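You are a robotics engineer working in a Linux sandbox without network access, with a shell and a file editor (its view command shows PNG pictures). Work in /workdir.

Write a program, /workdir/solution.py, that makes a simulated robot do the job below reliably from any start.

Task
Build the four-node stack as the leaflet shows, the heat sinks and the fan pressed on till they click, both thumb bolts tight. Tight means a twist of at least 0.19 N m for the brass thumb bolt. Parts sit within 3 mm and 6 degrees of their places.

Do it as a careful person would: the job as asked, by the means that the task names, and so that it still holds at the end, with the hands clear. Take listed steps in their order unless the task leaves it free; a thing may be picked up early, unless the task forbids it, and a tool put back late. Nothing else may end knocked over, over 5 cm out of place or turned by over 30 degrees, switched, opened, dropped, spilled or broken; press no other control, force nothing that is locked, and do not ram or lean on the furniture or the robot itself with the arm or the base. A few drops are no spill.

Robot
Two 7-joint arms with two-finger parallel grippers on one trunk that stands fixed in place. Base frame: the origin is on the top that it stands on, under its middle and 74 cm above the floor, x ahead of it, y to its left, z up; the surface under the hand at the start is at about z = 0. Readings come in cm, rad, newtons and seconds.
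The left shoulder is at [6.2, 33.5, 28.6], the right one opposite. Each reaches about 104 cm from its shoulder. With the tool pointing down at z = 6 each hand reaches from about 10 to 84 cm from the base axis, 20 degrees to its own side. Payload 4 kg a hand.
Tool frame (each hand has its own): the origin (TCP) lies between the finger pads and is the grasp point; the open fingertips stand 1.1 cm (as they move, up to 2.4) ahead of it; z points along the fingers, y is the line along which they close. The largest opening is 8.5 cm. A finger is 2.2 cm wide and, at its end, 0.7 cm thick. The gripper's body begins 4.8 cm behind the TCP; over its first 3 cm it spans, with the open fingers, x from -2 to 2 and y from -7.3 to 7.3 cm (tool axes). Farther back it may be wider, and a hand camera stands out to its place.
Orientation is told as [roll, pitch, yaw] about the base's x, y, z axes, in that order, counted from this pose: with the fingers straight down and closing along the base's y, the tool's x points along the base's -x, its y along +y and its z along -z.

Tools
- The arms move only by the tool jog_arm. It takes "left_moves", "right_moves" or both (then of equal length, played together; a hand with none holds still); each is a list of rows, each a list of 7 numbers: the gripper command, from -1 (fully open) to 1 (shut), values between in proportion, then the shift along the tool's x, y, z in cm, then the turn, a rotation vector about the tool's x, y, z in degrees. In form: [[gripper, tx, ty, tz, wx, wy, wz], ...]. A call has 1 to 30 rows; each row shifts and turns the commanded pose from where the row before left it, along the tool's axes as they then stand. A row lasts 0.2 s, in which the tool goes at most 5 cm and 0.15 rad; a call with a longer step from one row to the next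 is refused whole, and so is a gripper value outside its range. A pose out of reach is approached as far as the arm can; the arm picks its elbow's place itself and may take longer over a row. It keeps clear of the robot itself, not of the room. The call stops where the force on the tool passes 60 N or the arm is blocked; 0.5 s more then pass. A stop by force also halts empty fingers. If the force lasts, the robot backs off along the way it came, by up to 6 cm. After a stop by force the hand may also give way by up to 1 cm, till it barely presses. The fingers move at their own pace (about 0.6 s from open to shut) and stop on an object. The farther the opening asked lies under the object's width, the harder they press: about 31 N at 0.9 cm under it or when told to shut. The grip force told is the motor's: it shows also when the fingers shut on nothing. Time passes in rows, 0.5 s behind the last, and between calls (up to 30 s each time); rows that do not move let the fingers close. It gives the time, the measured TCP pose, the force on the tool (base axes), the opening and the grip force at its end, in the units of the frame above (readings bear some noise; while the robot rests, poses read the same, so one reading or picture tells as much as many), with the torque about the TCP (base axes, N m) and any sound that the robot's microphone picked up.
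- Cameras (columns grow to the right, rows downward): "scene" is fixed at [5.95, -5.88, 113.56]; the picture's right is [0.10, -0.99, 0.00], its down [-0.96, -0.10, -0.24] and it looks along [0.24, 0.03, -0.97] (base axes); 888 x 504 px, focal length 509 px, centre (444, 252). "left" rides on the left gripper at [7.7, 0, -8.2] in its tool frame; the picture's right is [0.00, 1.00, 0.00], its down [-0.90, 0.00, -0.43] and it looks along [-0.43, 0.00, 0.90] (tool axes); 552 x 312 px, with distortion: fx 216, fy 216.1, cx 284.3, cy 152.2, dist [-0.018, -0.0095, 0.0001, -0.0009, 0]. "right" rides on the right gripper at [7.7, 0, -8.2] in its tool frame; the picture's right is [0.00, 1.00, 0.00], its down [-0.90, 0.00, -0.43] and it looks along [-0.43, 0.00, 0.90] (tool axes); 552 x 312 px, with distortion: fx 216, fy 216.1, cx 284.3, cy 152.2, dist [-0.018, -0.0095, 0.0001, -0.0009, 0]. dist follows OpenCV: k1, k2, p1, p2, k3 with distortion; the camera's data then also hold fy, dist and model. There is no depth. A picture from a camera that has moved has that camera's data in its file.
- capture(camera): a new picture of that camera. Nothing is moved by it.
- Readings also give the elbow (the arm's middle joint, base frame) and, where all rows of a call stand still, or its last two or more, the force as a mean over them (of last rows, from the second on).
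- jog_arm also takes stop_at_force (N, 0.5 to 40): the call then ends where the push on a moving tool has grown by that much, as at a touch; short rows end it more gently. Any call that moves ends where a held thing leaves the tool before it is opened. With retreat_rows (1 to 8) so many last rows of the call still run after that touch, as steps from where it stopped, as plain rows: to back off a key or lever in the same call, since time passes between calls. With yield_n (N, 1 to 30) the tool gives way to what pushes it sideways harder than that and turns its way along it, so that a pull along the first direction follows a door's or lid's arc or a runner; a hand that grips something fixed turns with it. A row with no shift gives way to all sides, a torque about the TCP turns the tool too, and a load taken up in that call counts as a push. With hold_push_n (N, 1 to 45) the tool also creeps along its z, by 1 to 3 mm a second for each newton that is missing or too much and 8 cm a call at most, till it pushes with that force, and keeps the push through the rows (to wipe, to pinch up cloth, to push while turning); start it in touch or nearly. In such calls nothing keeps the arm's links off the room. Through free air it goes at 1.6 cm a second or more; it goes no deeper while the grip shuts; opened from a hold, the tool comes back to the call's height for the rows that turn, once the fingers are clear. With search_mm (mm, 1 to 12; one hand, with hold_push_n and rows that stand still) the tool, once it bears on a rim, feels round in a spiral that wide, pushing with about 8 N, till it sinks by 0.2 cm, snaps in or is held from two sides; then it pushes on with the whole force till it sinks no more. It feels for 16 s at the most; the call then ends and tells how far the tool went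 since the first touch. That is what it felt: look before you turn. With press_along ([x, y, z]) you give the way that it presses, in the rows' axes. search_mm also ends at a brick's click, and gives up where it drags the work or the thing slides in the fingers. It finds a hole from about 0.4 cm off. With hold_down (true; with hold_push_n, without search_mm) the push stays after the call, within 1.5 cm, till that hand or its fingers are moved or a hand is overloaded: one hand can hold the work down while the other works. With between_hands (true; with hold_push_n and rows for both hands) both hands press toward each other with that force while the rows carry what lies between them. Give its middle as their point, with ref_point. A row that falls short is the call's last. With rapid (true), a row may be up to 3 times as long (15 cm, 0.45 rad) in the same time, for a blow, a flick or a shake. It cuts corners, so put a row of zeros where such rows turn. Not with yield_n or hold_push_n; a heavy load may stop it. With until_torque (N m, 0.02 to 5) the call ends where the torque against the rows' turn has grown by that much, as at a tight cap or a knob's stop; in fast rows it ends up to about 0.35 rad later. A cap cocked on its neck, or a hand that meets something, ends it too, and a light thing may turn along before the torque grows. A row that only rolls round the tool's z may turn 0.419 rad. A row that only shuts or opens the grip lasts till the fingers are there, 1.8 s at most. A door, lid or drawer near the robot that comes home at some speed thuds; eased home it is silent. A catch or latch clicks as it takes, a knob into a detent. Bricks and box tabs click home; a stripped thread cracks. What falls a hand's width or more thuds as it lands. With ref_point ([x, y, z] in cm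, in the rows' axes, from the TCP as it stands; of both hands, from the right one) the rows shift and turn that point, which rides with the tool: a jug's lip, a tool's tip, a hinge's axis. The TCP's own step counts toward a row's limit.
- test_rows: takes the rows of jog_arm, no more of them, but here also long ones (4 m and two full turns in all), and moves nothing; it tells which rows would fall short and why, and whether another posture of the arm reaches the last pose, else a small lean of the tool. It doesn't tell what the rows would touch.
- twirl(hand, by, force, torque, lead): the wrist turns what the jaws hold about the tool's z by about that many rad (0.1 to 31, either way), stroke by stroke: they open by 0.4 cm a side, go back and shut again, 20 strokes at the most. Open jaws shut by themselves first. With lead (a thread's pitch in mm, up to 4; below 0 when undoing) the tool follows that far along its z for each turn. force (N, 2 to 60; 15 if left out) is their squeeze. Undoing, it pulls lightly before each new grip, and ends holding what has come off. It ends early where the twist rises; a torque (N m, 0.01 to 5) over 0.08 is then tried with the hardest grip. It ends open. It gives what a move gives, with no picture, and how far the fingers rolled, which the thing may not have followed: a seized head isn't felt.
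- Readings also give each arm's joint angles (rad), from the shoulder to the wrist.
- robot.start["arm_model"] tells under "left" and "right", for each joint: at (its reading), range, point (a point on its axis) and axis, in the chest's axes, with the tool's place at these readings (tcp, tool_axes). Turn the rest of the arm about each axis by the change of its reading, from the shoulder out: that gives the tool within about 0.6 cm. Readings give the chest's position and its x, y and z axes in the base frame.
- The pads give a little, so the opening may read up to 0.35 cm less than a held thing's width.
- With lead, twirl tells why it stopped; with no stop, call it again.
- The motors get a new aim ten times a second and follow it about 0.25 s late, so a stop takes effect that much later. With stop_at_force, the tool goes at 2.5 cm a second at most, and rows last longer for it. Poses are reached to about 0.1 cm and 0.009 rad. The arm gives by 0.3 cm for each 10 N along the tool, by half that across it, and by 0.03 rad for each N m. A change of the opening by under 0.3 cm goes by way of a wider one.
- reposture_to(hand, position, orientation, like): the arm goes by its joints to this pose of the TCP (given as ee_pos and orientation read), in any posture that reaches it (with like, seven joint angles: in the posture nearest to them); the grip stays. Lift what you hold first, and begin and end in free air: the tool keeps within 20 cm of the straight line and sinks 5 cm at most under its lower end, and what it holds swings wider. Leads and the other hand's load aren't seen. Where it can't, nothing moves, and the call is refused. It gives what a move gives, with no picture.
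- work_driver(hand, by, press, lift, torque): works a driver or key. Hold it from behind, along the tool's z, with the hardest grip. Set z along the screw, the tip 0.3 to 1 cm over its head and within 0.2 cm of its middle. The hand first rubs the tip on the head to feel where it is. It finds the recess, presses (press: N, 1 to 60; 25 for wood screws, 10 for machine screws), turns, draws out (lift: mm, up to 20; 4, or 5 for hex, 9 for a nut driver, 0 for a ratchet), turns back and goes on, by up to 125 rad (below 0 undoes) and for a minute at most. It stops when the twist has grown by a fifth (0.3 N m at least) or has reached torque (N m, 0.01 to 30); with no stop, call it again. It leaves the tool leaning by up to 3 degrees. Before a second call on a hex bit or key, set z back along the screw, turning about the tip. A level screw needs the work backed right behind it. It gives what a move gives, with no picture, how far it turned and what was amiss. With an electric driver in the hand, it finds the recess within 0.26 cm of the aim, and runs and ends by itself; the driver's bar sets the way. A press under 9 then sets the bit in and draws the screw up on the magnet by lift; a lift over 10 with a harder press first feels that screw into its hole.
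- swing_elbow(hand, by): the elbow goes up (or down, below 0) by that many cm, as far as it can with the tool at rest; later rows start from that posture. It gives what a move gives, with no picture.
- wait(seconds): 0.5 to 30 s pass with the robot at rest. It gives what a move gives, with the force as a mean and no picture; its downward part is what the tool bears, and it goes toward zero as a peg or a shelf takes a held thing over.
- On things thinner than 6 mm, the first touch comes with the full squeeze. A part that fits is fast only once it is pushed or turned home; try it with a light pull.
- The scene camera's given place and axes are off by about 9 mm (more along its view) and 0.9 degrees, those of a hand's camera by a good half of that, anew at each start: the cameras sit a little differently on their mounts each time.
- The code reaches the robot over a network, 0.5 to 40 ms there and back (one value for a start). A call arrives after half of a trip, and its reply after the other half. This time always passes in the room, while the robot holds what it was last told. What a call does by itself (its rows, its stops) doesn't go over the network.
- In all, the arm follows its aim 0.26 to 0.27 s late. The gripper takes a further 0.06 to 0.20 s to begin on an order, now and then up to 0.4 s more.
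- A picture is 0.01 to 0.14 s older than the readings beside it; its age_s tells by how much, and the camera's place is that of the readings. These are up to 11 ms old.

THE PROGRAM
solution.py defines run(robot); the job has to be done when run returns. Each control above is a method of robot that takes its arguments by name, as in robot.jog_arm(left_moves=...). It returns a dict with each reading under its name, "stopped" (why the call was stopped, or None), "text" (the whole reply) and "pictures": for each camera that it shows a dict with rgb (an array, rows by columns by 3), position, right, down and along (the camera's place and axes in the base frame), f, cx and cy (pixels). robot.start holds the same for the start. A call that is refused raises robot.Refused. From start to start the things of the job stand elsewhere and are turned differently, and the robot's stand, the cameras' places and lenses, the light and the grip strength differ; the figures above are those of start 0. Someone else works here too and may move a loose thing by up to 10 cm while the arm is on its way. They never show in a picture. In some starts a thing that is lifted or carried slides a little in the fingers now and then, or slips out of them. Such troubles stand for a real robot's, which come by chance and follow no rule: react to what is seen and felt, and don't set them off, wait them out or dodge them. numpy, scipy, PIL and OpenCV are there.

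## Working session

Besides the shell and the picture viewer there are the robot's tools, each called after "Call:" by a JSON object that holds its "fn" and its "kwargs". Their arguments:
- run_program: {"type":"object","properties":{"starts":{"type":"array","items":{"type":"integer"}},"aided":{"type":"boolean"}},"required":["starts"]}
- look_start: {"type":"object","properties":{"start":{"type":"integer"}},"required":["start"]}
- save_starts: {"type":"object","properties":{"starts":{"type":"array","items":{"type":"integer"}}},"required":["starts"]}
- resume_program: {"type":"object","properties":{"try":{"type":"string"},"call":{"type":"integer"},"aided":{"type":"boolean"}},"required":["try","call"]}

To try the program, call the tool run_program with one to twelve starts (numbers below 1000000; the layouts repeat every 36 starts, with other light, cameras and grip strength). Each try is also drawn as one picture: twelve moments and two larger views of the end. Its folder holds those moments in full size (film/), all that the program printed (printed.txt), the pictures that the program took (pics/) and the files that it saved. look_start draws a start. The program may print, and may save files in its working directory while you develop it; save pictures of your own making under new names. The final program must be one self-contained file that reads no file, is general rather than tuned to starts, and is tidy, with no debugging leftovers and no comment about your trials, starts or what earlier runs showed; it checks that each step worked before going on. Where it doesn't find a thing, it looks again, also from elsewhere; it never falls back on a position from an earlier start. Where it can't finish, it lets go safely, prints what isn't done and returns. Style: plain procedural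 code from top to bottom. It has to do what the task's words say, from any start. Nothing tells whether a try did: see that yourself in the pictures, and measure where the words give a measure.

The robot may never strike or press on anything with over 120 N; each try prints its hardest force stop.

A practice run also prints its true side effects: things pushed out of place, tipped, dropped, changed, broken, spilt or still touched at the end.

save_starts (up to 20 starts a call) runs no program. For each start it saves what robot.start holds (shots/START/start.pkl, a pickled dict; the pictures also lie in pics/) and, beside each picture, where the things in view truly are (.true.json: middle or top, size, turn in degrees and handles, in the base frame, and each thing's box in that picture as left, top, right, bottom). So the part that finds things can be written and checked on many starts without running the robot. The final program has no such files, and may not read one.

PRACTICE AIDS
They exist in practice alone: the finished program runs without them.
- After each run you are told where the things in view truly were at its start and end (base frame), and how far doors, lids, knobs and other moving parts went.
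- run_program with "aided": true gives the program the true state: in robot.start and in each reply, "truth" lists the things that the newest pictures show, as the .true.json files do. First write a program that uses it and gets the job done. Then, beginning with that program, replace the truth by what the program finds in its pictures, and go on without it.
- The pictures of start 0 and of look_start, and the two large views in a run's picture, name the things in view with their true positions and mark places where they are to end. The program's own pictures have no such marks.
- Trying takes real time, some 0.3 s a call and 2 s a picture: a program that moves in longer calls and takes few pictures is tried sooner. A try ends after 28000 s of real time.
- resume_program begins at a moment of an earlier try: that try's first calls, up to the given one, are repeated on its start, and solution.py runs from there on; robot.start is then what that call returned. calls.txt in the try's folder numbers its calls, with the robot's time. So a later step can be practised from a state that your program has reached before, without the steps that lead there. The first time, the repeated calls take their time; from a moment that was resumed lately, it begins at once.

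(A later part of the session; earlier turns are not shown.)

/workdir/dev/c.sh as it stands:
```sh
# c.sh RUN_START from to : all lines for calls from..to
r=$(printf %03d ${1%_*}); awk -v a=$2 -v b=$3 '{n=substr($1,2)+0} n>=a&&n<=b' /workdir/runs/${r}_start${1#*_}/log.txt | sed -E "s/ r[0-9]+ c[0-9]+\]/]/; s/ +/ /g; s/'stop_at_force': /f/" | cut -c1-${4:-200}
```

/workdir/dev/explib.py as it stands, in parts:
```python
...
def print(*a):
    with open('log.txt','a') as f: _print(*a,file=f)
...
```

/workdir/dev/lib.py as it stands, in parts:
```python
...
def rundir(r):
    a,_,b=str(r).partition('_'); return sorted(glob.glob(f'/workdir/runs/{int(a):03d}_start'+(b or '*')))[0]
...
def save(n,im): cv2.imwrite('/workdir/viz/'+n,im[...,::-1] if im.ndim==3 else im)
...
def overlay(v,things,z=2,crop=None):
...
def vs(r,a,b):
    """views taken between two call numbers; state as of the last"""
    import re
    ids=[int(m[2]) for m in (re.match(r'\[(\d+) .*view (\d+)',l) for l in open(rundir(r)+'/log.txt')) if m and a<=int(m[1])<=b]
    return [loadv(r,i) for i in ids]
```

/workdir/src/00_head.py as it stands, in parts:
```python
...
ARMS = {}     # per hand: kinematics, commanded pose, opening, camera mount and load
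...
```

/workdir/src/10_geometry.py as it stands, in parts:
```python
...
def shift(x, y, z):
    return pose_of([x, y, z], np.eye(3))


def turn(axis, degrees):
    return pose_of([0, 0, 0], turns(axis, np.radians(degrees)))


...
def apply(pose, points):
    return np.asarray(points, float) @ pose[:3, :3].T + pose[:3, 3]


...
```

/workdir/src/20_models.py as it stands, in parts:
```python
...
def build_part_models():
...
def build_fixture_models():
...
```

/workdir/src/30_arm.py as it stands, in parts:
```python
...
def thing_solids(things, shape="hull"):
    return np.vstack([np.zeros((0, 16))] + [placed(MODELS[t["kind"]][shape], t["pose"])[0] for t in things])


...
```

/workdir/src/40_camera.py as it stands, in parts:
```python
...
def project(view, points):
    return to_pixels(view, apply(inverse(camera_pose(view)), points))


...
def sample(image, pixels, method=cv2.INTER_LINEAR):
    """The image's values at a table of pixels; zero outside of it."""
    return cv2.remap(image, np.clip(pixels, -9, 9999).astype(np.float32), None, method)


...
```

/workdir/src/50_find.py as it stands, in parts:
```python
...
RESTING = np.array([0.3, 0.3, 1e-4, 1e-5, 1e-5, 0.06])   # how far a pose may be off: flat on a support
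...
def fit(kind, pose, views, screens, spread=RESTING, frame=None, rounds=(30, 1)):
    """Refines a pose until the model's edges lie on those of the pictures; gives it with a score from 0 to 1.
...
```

```bash
cd /workdir && cat > /tmp/a.py <<'EOF'
exec(open('/workdir/dev/lib.py').read())
import re
build_part_models();build_fixture_models()
ys=np.linspace(-.9,.9,37)
def amp(v,pose,pitches):
    P=apply(pose,np.array([[[x,y,1.3] for y in ys] for x in ys]));b=sample(v['rgb'].astype(np.float32),project(v,P),cv2.INTER_CUBIC).mean(2)
    w=np.hanning(39)[1:-1];o=[]
    for pr in (b.mean(0),b.mean(1)):
        pr=pr-np.polyval(np.polyfit(ys,pr,2),ys);o.append([abs((pr*w)@np.exp(2j*np.pi*ys/p))/w.sum()*2 for p in pitches])
    return np.array(o),b.mean()
pit=np.arange(.26,.44,.01);tot=0
for r in ('21_36','21_37','21_38','21_41','21_46','21_48'):
    L=open(rundir(r)+'/log.txt').read().split('\n');o=[]
    for l in L:
        m=re.match(r'\[(\d+) .*PLAN heat sink \w+ +\w+ [\d.]+ \[(.*?)\] yaw (\S+)',l)
        if m: c0=int(m[1]);pose=shift(*map(float,m[2].split()))@turn(2,float(m[3]))
        if 'last look heat' in l and len(o)<8:
            c=int(l[1:].split()[0])
            if r=='21_36' and c>600: break
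            v=vs(r,c,c)[-1];p=fit('heat sink',pose,[v],thing_solids([]),RESTING/3)[0];a,b=amp(v,p,pit);tot=tot+a[0]
            o.append(f'{a[0,8]:.2f}/{a[1,8]:.2f}@{b:.0f}')
            if r=='21_41' and len(o) in(3,4) or (r,c0) in(('21_36',530),('21_37',416),('21_46',1037)): o[-1]+='{'+' '.join(f'{a[0,8]:.2f}/{a[1,8]:.2f}' for a,b in [amp(u,pose,pit) for u in vs(r,c0-9,c0)])+'}'
    print(r,*o)
print(pit[np.argmax(tot)],tot)
EOF
python /tmp/a.py; sh dev/c.sh 21_36 428 487 120 | grep -E "down|hand|TRUE load|support|after" | cut -c1-170
```

```text
21_36 12.55/0.14@11 10.01/0.12@9 10.37/0.47@8 6.10/0.12@12 7.60/0.22@10 9.65/0.10@14{7.30/0.09 1.80/0.47 5.51/0.35}
21_37 7.62/0.11@9 1.73/0.57@8 3.39/0.83@13 4.91/0.24@7 9.93/0.11@11{8.26/0.17 12.12/0.22 4.26/0.11}
21_38 11.77/0.21@20 11.49/0.25@21 11.28/1.87@34 12.11/0.49@21 8.17/0.25@12 1.42/0.06@16 5.83/0.11@12 5.40/0.05@9
21_41 10.66/0.18@9 0.06/0.14@24 0.20/0.09@18{0.04/0.06 0.11/0.12 0.05/0.04} 0.17/0.40@11{0.17/0.09 0.19/0.14 0.26/0.36} 0.11/0.22@14 0.11/0.12@15 0.23/0.20@13 0.17/0.27@10
21_46 3.20/0.25@19 3.20/0.23@11 5.69/0.62@34 9.69/0.05@8{3.07/0.34 1.80/0.04 1.48/0.02} 3.57/0.06@13
21_48 1.49/0.67@24 11.70/0.38@14 23.02/0.53@22 3.59/0.14@9
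0.3500000000000001 [ 24.45  41.97  72.94 109.21 145.26 177.18 202.34 219.42 228.24 229.43 224.13 213.77 199.78 183.52 166.12 148.54 131.51 115.52]
[429 830s] down [0.31 0.07 0.9 ]
[434 836s] after board 0.23 [ 0.08 0.32 0. -0. -0. -0.24]
```

```bash
cd /workdir && sh dev/c.sh 21_38 960 1135 150 | grep -E "stroke|knob|support|TIGHT|down" | sed -E 's/np.float64//g; s/array//g' | cut -c1-110; sh dev/c.sh 21_38 1040 1057 230 | grep "\. " | sed -E 's/stops so far: 7, the hardest at 71 N//' | cut -c1-170; sh dev/c.sh 21_46 1215 1381 150 | grep -E "True|knob|support|TIGHT|down" | sed -E 's/np.float64//g; s/array//g' | cut -c1-110
```

```text
[960 1818s] support roof 0.35 [ 0.35 0.37 0. -0. 0. 0.32]
[962 1825s] down [ 0.51 -0.87 15.51]
[965 1830s] down [ 0.95 -0.17 0.51]
[967 1834s] TIGHTEN right 150 2.4634222495251383 [-0.38 -0.07 -0. 2.29 -0. 0.92 2.83]
[971 1845s] support roof 0.28 [ 0.5 -0.25 0. 0. -0. 0.21]
[971 1845s] knob (([-0.16, -0.05, -0.58]), (0.11)) (([ 0.08, -0.41, 6.53]), (0.32))
[976 1854s] stroke 150 False False [-0.2 -0.1 0. ] 12.1
[980 1865s] stroke 300 False False [-1.8 5.5 0.2] 12.0
[984 1877s] stroke 449 False False [-2.6 7.3 1. ] 11.8
[988 1888s] stroke 599 False False [-1.3 6.3 0.1] 11.5
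[992 1900s] stroke 749 False False [0.4 5.9 1. ] 11.4
[996 1912s] stroke 899 False False [-0.7 5.5 -2.2] 11.4
[1000 1923s] stroke 1048 False False [ 1.6 4.8 -0.9] 11.6
[1004 1935s] stroke 1198 False False [ 3. 5.1 -0.4] 12.2
[1008 1947s] stroke 1348 False False [ 1.4 6.3 -0.2] 12.2
[1012 1958s] stroke 1497 False False [1.8 7.5 2.9] 11.7
[1016 1970s] stroke 1647 False False [1.6 6.3 0.1] 12.0
[1020 1982s] stroke 1797 False False [1.6 6. 0.5] 11.3
[1024 1993s] stroke 1877 False True [0.5 0. 0.5] 12.1
[1028 2008s] stroke 1912 True True [-0.3 -0.1 0.8] 20.6
[1032 2015s] stroke 1917 True True [-0.2 1.7 -0.3] 21.2
[1037 2020s] knob (([0.28, 0.11, 0.86]), (0.06)) (([0.24, 0.11, 4.51]), (0.25))
[1037 2020s] TIGHTEN right 150 2.4634222495251383 [-0.38 -0.07 -0. 2.29 -0. 0.92 2.48]
[1041 2024s] support roof 0.31 [-0.85 0.41 0. 0. -0. -2.37]
[1041 2024s] knob (([-0.04, -0.14, -0.28]), (0.39)) (([-0.29, 0.27, 3.11]), (0.19))
[1046 2029s] stroke 6 False True [ 0.8 -1. 0.3] 11.2
[1050 2038s] stroke 21 True True [ 0.8 0.1 -0.4] 20.4
[1054 2048s] stroke 40 True True [ 1.5 1. -0.8] 21.1
[1059 2053s] knob (([ 0.08, -0.09, -0.11]), (0.38)) (([-0.13, 0.28, 3.36]), (0.19))
[1059 2053s] TIGHTEN right 150 2.7693721833476825 [-1.05 -0.16 -0. 2.37 -0. 0.94 0.87]
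[1064 2063s] support roof 0.29 [-0.53 0.48 0. -0. 0. -0.24]
[1064 2063s] knob (([ 0.33, 0.28, -1.25]), (0.11)) (([-0.28, 0.41, 6.1 ]), (0.28))
[1069 2072s] stroke 150 False False [-2.6 2.2 -0.1] 12.2
[1073 2082s] stroke 300 False False [-6.4 -2.4 -0.4] 12.2
[1077 2094s] stroke 451 False False [-7. -2.9 0. ] 11.9
[1081 2105s] stroke 600 False False [-0.1 -0.4 0. ] 11.8
[1085 2116s] stroke 751 False False [ 3. 0.4 -0.7] 12.1
[1089 2127s] stroke 901 False False [ 0. -1.2 0.6] 12.4
[1093 2138s] stroke 1051 False False [-0.7 -2.4 -0.4] 11.8
[1097 2149s] stroke 1201 False False [ 4.3 -0.4 0.8] 12.2
[1101 2160s] stroke 1351 False False [ 0.9 -1.5 0.2] 12.5
[1105 2171s] stroke 1501 False False [-3. -1.7 -0.2] 12.4
[1109 2182s] stroke 1650 False False [0.7 0. 0.4] 12.6
[1113 2191s] stroke 1702 False True [-1. -1.1 0.7] 12.3
[1117 2205s] stroke 1742 True False [-0.5 -2.6 -0.3] 20.3
[1121 2210s] stroke 1743 False True [-0.1 -0.8 0.1] 12.3
[1125 2220s] stroke 1765 True True [0.1 0.4 1.5] 20.4
[1129 2231s] stroke 1793 True True [-0.5 0.5 0.7] 20.9
[1134 2236s] knob (([-0.31, -0.35, 0.26]), (0.27)) (([ 0.16, -0.13, 3.8 ]), (0.16))
[1041 2024s] support roof 0.31 [-0.85 0.41 0. 0. -0. -2.37]
[1042 2024s] . jog_a r [ 26.74 -41.38 19.43] [ -0.2 0.1 -59.9] F [-0.6 -0.2 0. ] o 3.43 
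[1043 2025s] . jog_a r [ 26.76 -41.37 16.46] [ -0.2 0. -59.9] F [ 0.6 -0.8 0.1] o 3.43 {f5} 
[1044 2026s] . jog_a r [ 26.79 -41.38 16.5 ] [ -0.1 0. -59.9] F [ 0.2 -0.3 -0.3] o 3.43 
[1045 2027s] . jog_a r [ 26.85 -41.34 16.53] [ 0.1 -0.1 -59.8] F [ 2. -0.5 0. ] o 2.5 
[1046 2028s] . jog_a r [ 26.83 -41.31 16.54] [ 0.2 -0.2 -65.6] F [ 0.8 -1. 0.3] o 2.43 {'until_torque': 0.1}  stopped in row 3 (right hand): the torque grew by the amount
[1046 2029s] stroke 6 False True [ 0.8 -1. 0.3] 11.2
[1047 2029s] . jog_a r [ 26.8 -41.31 16.53] [ 0.2 -0.2 -65.2] F [ 0.1 -0.8 0.2] o 3.35 
[1048 2031s] . jog_a r [ 26.8 -41.44 16.53] [ -0.2 0.1 -59.5] F [ 0.7 0.2 -0.3] o 3.35 
[1049 2031s] . jog_a r [ 26.89 -41.4 16.54] [ 0. 0.1 -59.5] F [2.5 1.8 1.4] o 2.47 
[1050 2033s] . jog_a r [ 26.82 -41.3 16.55] [ 0.1 0.1 -75.1] F [ 0.8 0.1 -0.4] o 2.44 {'until_torque': 0.25}  stopped in row 14 (right hand): the torque grew by the amoun
[1051 2038s] . jog_a r [ 26.82 -41.29 16.55] [ 0.2 0.1 -75.1] F [0.4 0.5 0.1] o 3.43 
[1052 2040s] . jog_a r [ 26.81 -41.43 16.53] [ 0.2 0.1 -60.1] F [-0.5 0.7 0.6] o 3.43 
[1053 2041s] . jog_a r [ 26.88 -41.4 16.52] [ 0.3 0.1 -60.1] F [1.9 2.3 0.7] o 2.51 
[1054 2042s] . jog_a r [ 26.84 -41.38 16.54] [ 0.2 -0.3 -79.5] F [ 1.5 1. -0.8] o 2.44 {'until_torque': 0.25}  stopped in row 16 (right hand): the torque grew by the amou
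[1054 2048s] stroke 40 True True [ 1.5 1. -0.8] 21.1
[1055 2048s] . jog_a r [ 26.84 -41.38 16.53] [ 0.2 -0.3 -79.5] F [ 0. -0.2 0.8] o 3.46 
[1056 2049s] . jog_a r [ 26.83 -41.33 16.58] [ 0. -0.1 -59.9] F [0. 0. 0.9] o 3.46 
[1057 2050s] . jog_a r [ 26.78 -41.36 20.39] [ 0.1 -0.2 -60.1] F [ 0. -0.6 0.2] o 3.46 
[1215 1901s] support roof 0.35 [-0.48 0.87 -0. -0. 0. -0.07]
[1217 1909s] down [-0.06 0.82 -3.12]
[1229 1943s] support roof 0.32 [-0.26 0.6 0. -0. 0. -0.14]
[1231 1950s] down [ 0.48 -0.53 -3.33]
[1233 1954s] TIGHTEN left 150 2.0 [ 1.16 0.78 0. 1.02 0. 1.34 -2.73]
[1239 1966s] support roof 0.42 [-0.59 0.27 -0. -0. -0. -0.12]
[1239 1966s] knob (([ 0.09, -0.08, 0.27]), (0.05)) (([-0.12, -0.13, 5.06]), (0.29))
[1288 2094s] stroke 1700 False True [-1.4 -0.3 -0.1] 28.3
[1292 2106s] stroke 1723 True True [ 1.9 0.1 -0.4] 42.7
[1296 2111s] stroke 1724 True True [-0.3 0.5 -0.4] 42.5
[1301 2115s] knob (([-0.15, -0.17, 0.21]), (0.35)) (([-0.09, 0.28, 3.56]), (0.27))
[1301 2115s] TIGHTEN left 120 3.7156174470752488 [ 1.34 1.04 0. 0.47 0. 1.63 -2.39]
[1305 2119s] support roof 0.33 [-0.87 0.86 -0. 0. -0. -0.04]
[1305 2119s] knob (([-0.02, -0.15, 0.47]), (0.06)) (([-0.38, -0.04, 5.61]), (0.32))
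[1366 2264s] stroke 1687 False True [-0.2 0.2 -0.1] 28.1
[1370 2274s] stroke 1712 True True [-0.2 0. 0.9] 42.5
[1374 2278s] stroke 1714 True True [ 1. -0.2 -0.2] 43.4
[1379 2282s] knob (([-0.33, -0.29, 1.64]), (0.23)) (([-0.11, 0.05, 4.16]), (0.17))
```

```bash
cd /workdir && cat > /tmp/a.py <<'EOF'
exec(open('/workdir/dev/lib.py').read())
build_part_models();build_fixture_models();ims=[]
for r in ('21_37','21_38','21_46'):
    L=open(rundir(r)+'/log.txt').read().split('\n');on=0
    for l in L:
        if 'PLAN' in l: on='PLAN bolt' in l
        if on and 'in hand' in l:
            c=int(l[1:].split()[0]);v=vs(r,c,c)[-1];t=ARMS[v['hand']]['load'];p=v['tool']@t['in hand']
            im=overlay(v,[],5,(apply(p,[0,0,8]),190));q=(project(v,p[:3,3])-project(v,apply(p,[0,0,8])))*5+192;cv2.line(im,(int(q[0]+20),int(q[1])),(int(q[0]+40),int(q[1])),(255,0,0));ims.append(im[:,90:290])
save('a.png',np.hstack(ims))
EOF
python /tmp/a.py
```

```text
(no output)
```

View /workdir/viz/a.png

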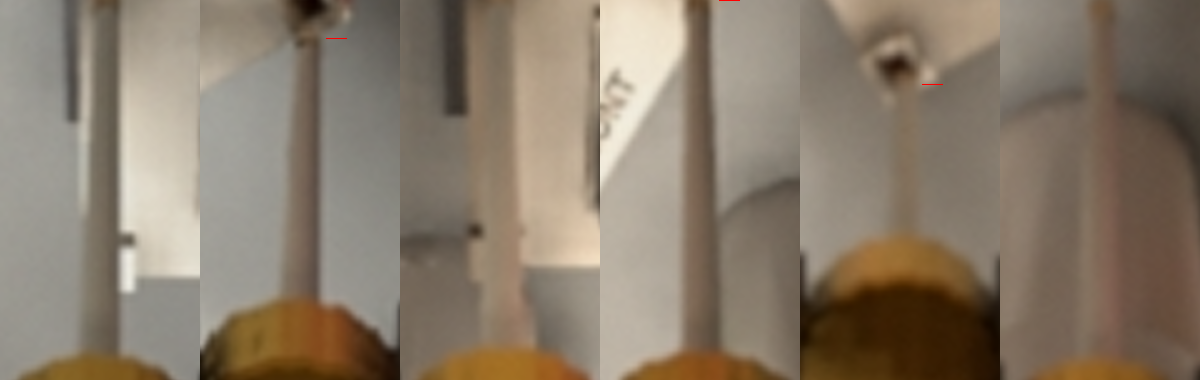

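```bash
cd /workdir; wc -l src/*.py; cat src/00_head.py src/10_geometry.py src/20_models.py
```

```text
    21 src/00_head.py
   146 src/10_geometry.py
   154 src/20_models.py
   314 src/30_arm.py
   157 src/40_camera.py
    43 src/45_calibrate.py
   285 src/50_find.py
   253 src/55_search.py
   284 src/60_plan.py
   257 src/70_handle.py
   118 src/80_job.py
  2032 total
"""Builds the four-node stack: per deck a board, a drive and a heat sink, then roof, fan and bolts.

Lengths are in cm and poses are 4 x 4 matrices in the base frame. A part's own frame has x to
its right, y to its back and its origin in the middle of its underside.
"""
import cv2
import numpy as np
from scipy.optimize import least_squares
from scipy.sparse.csgraph import dijkstra
from scipy.spatial.transform import Rotation

HANDS = ("left", "right")
TOOL_DOWN = np.diag([-1.0, 1.0, -1.0])

STATE = {}    # the robot, its latest reply and where the walls are
ARMS = {}     # per hand: kinematics, commanded pose, opening, camera mount and load
MODELS = {}   # per kind of thing: its shape and what it looks like
THINGS = []   # everything that has been found on the bench
STACK = []    # the base and the parts seated on it so far
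MISSES = []   # the tool poses of grasps and pushes that came to nothing
RANDOM = np.random.default_rng(0)


# ---------------------------------------------------------------- geometry

def turns(axis, angles):
    """Rotation matrices about the x (0), y (1) or z (2) axis."""
    angles = np.asarray(angles, float)
    i, j = (axis + 1) % 3, (axis + 2) % 3
    matrix = np.zeros(angles.shape + (3, 3))
    matrix[..., axis, axis] = 1
    matrix[..., i, i] = matrix[..., j, j] = np.cos(angles)
    matrix[..., j, i] = np.sin(angles)
    matrix[..., i, j] = -np.sin(angles)
    return matrix


def pose_of(position, rotation):
    pose = np.eye(4)
    pose[:3, :3] = rotation
    pose[:3, 3] = position
    return pose


def shift(x, y, z):
    return pose_of([x, y, z], np.eye(3))


def turn(axis, degrees):
    return pose_of([0, 0, 0], turns(axis, np.radians(degrees)))


def nudge(step):
    """The pose for a shift and a rotation vector."""
    return pose_of(step[:3], Rotation.from_rotvec(step[3:]).as_matrix())


def inverse(pose):
    return np.linalg.inv(pose)


def apply(pose, points):
    return np.asarray(points, float) @ pose[:3, :3].T + pose[:3, 3]


def unit(vectors):
    return vectors / np.maximum(np.linalg.norm(vectors, axis=-1, keepdims=True), 1e-9)


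def step_between(first, second):
    """Shift and rotation vector from one pose to another, in the axes of the first."""
    change = inverse(first) @ second
    return np.r_[change[:3, 3], Rotation.from_matrix(change[:3, :3]).as_rotvec()]


def distance(first, second):
    return np.linalg.norm(first[:3, 3] - second[:3, 3])


def alike(poses, pose, apart, degrees):
    """Which of the poses lie within a distance and an angle of another."""
    poses = np.reshape(poses, (-1, 4, 4))
    near = np.linalg.norm(poses[:, :3, 3] - pose[:3, 3], axis=1) < apart
    return near & ((poses[:, :3, :3] * pose[:3, :3]).sum(axis=(1, 2)) >= 1 + 2 * np.cos(np.radians(degrees)))


def solids_of(boxes, pose=np.eye(4), radius=0.0):
    """Boxes (low corner, high corner) as solids: rows of centre, axes, half sizes and rounding."""
    boxes = np.array(boxes, float)
    solids = np.zeros((len(boxes), 16))
    solids[:, :3] = apply(pose, (boxes[:, :3] + boxes[:, 3:6]) / 2)
    solids[:, 3:12] = pose[:3, :3].ravel()
    solids[:, 12:15] = (boxes[:, 3:6] - boxes[:, :3]) / 2
    solids[:, 15] = radius
    return solids


def axes_of(solids):
    return solids[..., 3:12].reshape(solids.shape[:-1] + (3, 3))


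def placed(solids, poses):
    """One copy of the solids for each pose."""
    poses = np.reshape(poses, (-1, 4, 4))
    copies = np.repeat(solids[None], len(poses), axis=0)
    copies[..., :3] = solids[:, :3] @ poses[:, :3, :3].transpose(0, 2, 1) + poses[:, None, :3, 3]
    copies[..., 3:12] = (poses[:, None, :3, :3] @ axes_of(solids)).reshape(len(poses), len(solids), 9)
    return copies


def extents(solids):
    return np.einsum("...ij,...j->...i", abs(axes_of(solids)), solids[..., 12:15]) + solids[..., 15:]


def gaps(first, second):
    """Lower bound of the gap within each pair of solids, by separating axes."""
    back = axes_of(first).transpose(0, 2, 1)
    rotation = back @ axes_of(second)
    size = abs(rotation)
    offset = np.einsum("nij,nj->ni", back, second[:, :3] - first[:, :3])
    a, b = first[:, 12:15], second[:, 12:15]
    faces_a = abs(offset) - a - np.einsum("nij,nj->ni", size, b)
    faces_b = abs(np.einsum("ni,nij->nj", offset, rotation)) - b - np.einsum("ni,nij->nj", a, size)
    p, q = [1, 2, 0], [2, 0, 1]
    across = abs(offset[:, q, None] * rotation[:, p] - offset[:, p, None] * rotation[:, q])
    across -= a[:, p, None] * size[:, q] + a[:, q, None] * size[:, p]
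    across -= b[:, None, p] * size[:, :, q] + b[:, None, q] * size[:, :, p]
    across = np.where(size < 0.999, across / np.sqrt(np.maximum(1 - size ** 2, 1e-3)), -99)
    gap = np.maximum(np.maximum(faces_a, faces_b).max(axis=1), across.max(axis=(1, 2)))
    return gap - first[:, 15] - second[:, 15]


def clearance(groups, obstacles, enough=3.0):
    """For each group of solids, its smallest gap to the obstacles, up to `enough`."""
    result = np.full(len(groups), float(enough))
    if not len(groups) or not len(obstacles):
        return result
    reach, size = extents(groups) + enough, extents(obstacles)
    low, high = groups[..., :3] - reach, groups[..., :3] + reach
    near = ((obstacles[:, :3] + size > low.min(axis=(0, 1))) & (obstacles[:, :3] - size < high.max(axis=(0, 1))))
    obstacles, size = obstacles[near.all(axis=1)], size[near.all(axis=1)]
    for first in range(0, len(groups), 100):
        part = slice(first, first + 100)
        close = True
        for axis in range(3):
            close = close & (high[part, :, None, axis] > obstacles[:, axis] - size[:, axis])
            close = close & (low[part, :, None, axis] < obstacles[:, axis] + size[:, axis])
        group, solid, obstacle = np.nonzero(close)
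        np.minimum.at(result, first + group, gaps(groups[first + group, solid], obstacles[obstacle]))
    return result


def ray_depths(origins, directions, solids):
    """Where each ray enters each solid, in lengths of its direction; infinite if it misses."""
    axes = axes_of(solids)
    enter, leave = -np.inf, np.inf
    for k in range(3):
        start = np.reshape(origins, (-1, 3)) @ axes[:, :, k].T - (solids[:, :3] * axes[:, :, k]).sum(axis=1)
        rate = directions @ axes[:, :, k].T + 1e-12
        half = (solids[:, 12 + k] + solids[:, 15] - 0.004) / abs(rate)
        enter, leave = np.maximum(enter, -start / rate - half), np.minimum(leave, -start / rate + half)
    return np.where((leave > enter) & (leave > 0), enter, np.inf)


def hidden(points, eyes, solids):
    """Whether a solid stands between each point and the eye."""
    return (ray_depths(points, eyes - points, solids) < 1).any(axis=1)


# ---------------------------------------------------------------- what the things look like

# Per paint: hue and its tolerance in degrees, least and most saturation.
HUES = {"blue": (220, 25, 0.25, 1.2), "green": (125, 45, 0.2, 1.2), "yellow": (48, 11, 0.38, 1.2),
        "red": (3, 14, 0.5, 1.2), "pink": (350, 18, 0.2, 0.62), "wood": (34, 11, 0.3, 0.8),
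        "brass": (40, 13, 0.58, 1.2)}
PAINTS = (*HUES, "black", "white", "grey", "print", "metal", "label", "air")
DECKS = ("blue deck", "green deck", "yellow deck", "red deck")
ORDER = [kind for deck in DECKS for kind in (deck, "board", "drive", "heat sink")] + ["roof", "fan", "bolt", "bolt"]
BOLT_HOLES = ((-5.25, 4.45), (5.25, -4.45))
RACK_SLOTS = (-6, -2, 2, 6)
BASE_HEIGHT, DECK_HEIGHT = 1.4, 2.8
ROD_LENGTH, KNOB_BOTTOM, KNOB_TOP, KNOB_WIDTH = 12.8, 13.25, 14.5, 2.4
HOLDER_FLOOR, THREAD_LENGTH, THREAD_PITCH = 0.5, 0.5, 0.1


def block(x, y, length, width, bottom, top, paint="air"):
    return [[x - length / 2, y - width / 2, bottom, x + length / 2, y + width / 2, top, PAINTS.index(paint)]]


def carve(blocks):
    """The boxes that remain when each block of air is cut out of the blocks listed before it."""
    boxes = []
    for new in np.array(blocks, float):
        if PAINTS[int(new[6])] != "air":
            boxes.append(new)
            continue
        whole, boxes = boxes, []
        for box in whole:
            if (np.minimum(box[3:6], new[3:6]) - np.maximum(box[:3], new[:3]) < 1e-6).any():
                boxes.append(box)
                continue
            for side in range(6):
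                if (new[side] - box[side]) * (1 if side < 3 else -1) > 1e-6:
                    boxes.append(box.copy())
                    boxes[-1][(side + 3) % 6] = box[side] = new[side]
    return np.array(boxes)


def paint_at(boxes, points):
    """The paint of the last box that holds each point; -1 outside of all."""
    inside = ((points[:, None] > boxes[:, :3]) & (points[:, None] < boxes[:, 3:6])).all(axis=2)
    return np.where(inside.any(axis=1), boxes[::-1, 6][inside[:, ::-1].argmax(axis=1)], -1)


def spaced(low, high, spacing):
    count = max(round((high - low) / spacing), 1)
    return low + (np.arange(count) + 0.49) * (high - low) / count


def box_edges(boxes, spacing):
    """Points and directions on the outer edges of the boxes and on the borders between their paints."""
    edges = []
    for box in boxes:
        for along, a, b in ((0, 1, 2), (1, 2, 0), (2, 0, 1)):
            places = spaced(box[along], box[along + 3], spacing)
            for side_a, side_b in ((a, b), (a + 3, b), (a, b + 3), (a + 3, b + 3)):
                points = np.zeros((len(places), 7))
                points[:, along], points[:, a], points[:, b], points[:, 3 + along] = places, box[side_a], box[side_b], 1
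                around = np.array([paint_at(boxes, points[:, :3] + 0.02 * (i * np.eye(3)[a] + j * np.eye(3)[b]))
                                   for i in (-1, 1) for j in (-1, 1)])
                filled = (around >= 0).sum(axis=0)
                mixed = ((around >= 0) & (around != around.max(axis=0))).any(axis=0)
                edges.append(points[((filled == 1) | (mixed & (filled < 4))) & (box[along + 3] - box[along] > 0.45)])
    return np.vstack(edges)


def box_faces(boxes, spacing):
    """Points just outside the faces of the boxes, each with its paint."""
    faces = []
    for box in boxes[boxes[:, 6] <= PAINTS.index("print")]:
        for side in range(6):
            lines = [spaced(box[k], box[k + 3], spacing) for k in range(3)]
            lines[side % 3] = [box[side] + (0.02 if side > 2 else -0.02)]
            points = np.array(np.meshgrid(*lines, box[6])).reshape(4, -1).T
            if np.delete(box[3:6] - box[:3], side % 3).min() > 0.35:
                faces.append(points[paint_at(boxes, points[:, :3]) < 0])
    return np.vstack(faces)


def ring(x, y, z, radius):
    angles = spaced(0, 2 * np.pi, min(0.3 / radius, 0.8))
    return np.array([[x + radius * np.cos(a), y + radius * np.sin(a), z, -np.sin(a), np.cos(a), 0, 0] for a in angles])


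def outline(radius, bottom, top):
    """The two sides of an upright cylinder, which depend on where it is seen from."""
    return np.array([[0, 0, z, 0, 0, 1, side] for z in spaced(bottom, top, 0.35) for side in (-radius, radius)])


def add_model(kind, blocks, period, curves=(), square=True):
    """Registers a kind of thing; it looks the same every `period` degrees about its upright axis."""
    boxes = carve(blocks)
    bounds = np.r_[boxes[:, :3].min(axis=0), boxes[:, 3:6].max(axis=0)]
    spacing = 0.12 * np.sqrt((bounds[3:5] - bounds[:2]).max())
    edges = list(curves) + [box_edges(boxes, spacing)] * square
    MODELS[kind] = {"solids": solids_of(boxes), "hull": solids_of([bounds]), "period": period,
                    "edges": RANDOM.permutation(np.vstack(edges)),
                    "faces": RANDOM.permutation(box_faces(boxes, 2 * spacing))}


def corner_posts(height, paint):
    posts = [block(side * x, y, 1.5, 1.5, 0.3, height, paint) for x, y in BOLT_HOLES for side in (-1, 1)]
    return sum(posts + [block(x, y, 0.9, 0.9, 0.3, height) for x, y in BOLT_HOLES], [])


def corner_pins(height, paint):
    return block(-5.25, -4.45, 0.8, 0.8, height, height + 0.6, paint) + block(5.25, 4.45, 0.5, 0.5, height, height + 0.6, paint)


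def build_part_models():
    add_model("base", block(0, 0, 14, 12.8, 0, BASE_HEIGHT, "grey") + corner_pins(BASE_HEIGHT, "grey"), 360,
              [ring(x, y, BASE_HEIGHT, 0.33) for x, y in BOLT_HOLES])
    for kind in DECKS:
        paint = kind.split()[0]
        blocks = block(0, 0, 12, 10.4, 0, 0.3, paint) + corner_posts(DECK_HEIGHT, paint) + corner_pins(DECK_HEIGHT, paint)
        blocks += block(0, 3.9, 7.8, 1.8, 0.3, 1.2, paint) + block(0, 3.9, 7.15, 1.25, 0.3, 1.2)
        add_model(kind, sum((block(x, -1.7, 0.8, 3.2, 0, 0.3) for x in (-2.4, -0.8, 0.8)), blocks), 360)
    blocks = block(0, 0, 8.5, 5.6, 0, 0.16, "green") + block(-0.95, 2.4, 4.9, 0.5, 0.16, 0.4, "label")
    blocks += block(-1.2, 0, 3.34, 2.74, 0.16, 0.58, "label") + block(-1.2, 0, 2.92, 2.32, 0.16, 0.58)
    for part in ((-1.2, 0, 2.4, 1.8, 0.16, 0.34), (3.4, -1.82, 1.9, 1.46, 0.16, 1.66), (3.4, -0.03, 1.9, 1.45, 0.16, 1.66),
                 (3.4, 1.86, 1.9, 1.58, 0.16, 1.51), (-2.8, -2.45, 0.78, 0.63, 0.16, 0.42), (-1.2, -2.45, 0.78, 0.63, 0.16, 0.42)):
        blocks += block(*part, "metal")
    add_model("board", blocks, 360, [ring(x, y, 0.16, 0.17) for x in (-3.85, 1.95) for y in (-2.4, 2.4)])
    blocks = block(0, 0, 7, 1.1, 0, 2.2, "metal") + block(0, 0, 4.4, 1.1, 0.6, 1.62, "black")
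    add_model("drive", blocks, 180)
    add_model("heat sink", block(0, 0, 2.8, 2.2, 0, 1.3, "black"), 180)
    fins = MODELS["heat sink"]["edges"]
    fins[:, :2] *= 1 - fins[:, 2:3] * [0.015, 0.045]
    blocks = block(0, 0, 12, 10.4, 0, 0.3, "white") + corner_posts(1.0, "white") + block(0, 0, 5.68, 5.68, 0.3, 1.1, "white")
    add_model("roof", blocks + block(0, 0, 5.15, 5.15, 0.3, 1.1) + block(0, 0, 4.2, 4.2, 0, 0.3), 360)
    add_model("fan", block(0, 0, 5, 5, 0, 2, "black"), 90, [ring(0, 0, 2, 0.97)])
    blocks = block(0, 0, 0.36, 0.36, 0, KNOB_BOTTOM, "metal") + block(0, 0, 1.68, 1.68, KNOB_BOTTOM, KNOB_TOP, "brass")
    add_model("bolt", blocks, 30, [ring(0, 0, KNOB_TOP, 1.22), ring(0, 0, KNOB_BOTTOM, 1.22),
                                   outline(1.22, KNOB_BOTTOM, KNOB_TOP), outline(0.27, 0, ROD_LENGTH)], square=False)
    MODELS["bolt"]["hull"] = solids_of(block(0, 0, 0.6, 0.6, 0, KNOB_BOTTOM) + block(0, 0, 2.4, 2.4, KNOB_BOTTOM, KNOB_TOP))
    for kind, half, y, z, paint in (("base", 1.6, -5.7, BASE_HEIGHT, "print"), ("roof", 1.6, -4.25, 0.3, "print"),
                                    ("drive", 3.2, 0, 2.2, "grey")):
        stripe = [[x, y, z + 0.02, PAINTS.index(paint)] for x in np.linspace(-half, half, 12)]
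        MODELS[kind]["faces"] = np.vstack([stripe, MODELS[kind]["faces"]])
    label = np.linalg.norm(MODELS["fan"]["faces"][:, :3] - [0, 0, 2], axis=1) < 0.95
    MODELS["fan"]["faces"][label, 3] = PAINTS.index("white")


def build_fixture_models():
    ridges = [block(0, y, 16, 1.2, 0.6, 1.6, "pink") for y in (-8.8, -3.4, 3.4, 8.8)]
    add_model("mat", sum(ridges, block(0, 0, 16, 21.5, 0, 0.6, "pink")), 180)
    slots = [block(0, y, 7.25, 1.35, 0.5, 1.3) for y in RACK_SLOTS]
    add_model("rack", sum(slots, block(0, 0, 8.8, 15.6, 0, 1.3, "wood")), 180)
    add_model("holder", block(0, 0, 9, 3.6, 0, 4.45, "grey"), 180)
    add_model("leaflet", block(0.1, 0, 0.2, 42, 0, 30, "print"), 360)
    add_model("clutter", block(0, 0, 3, 3, 0, 4, "grey"), 90)
```

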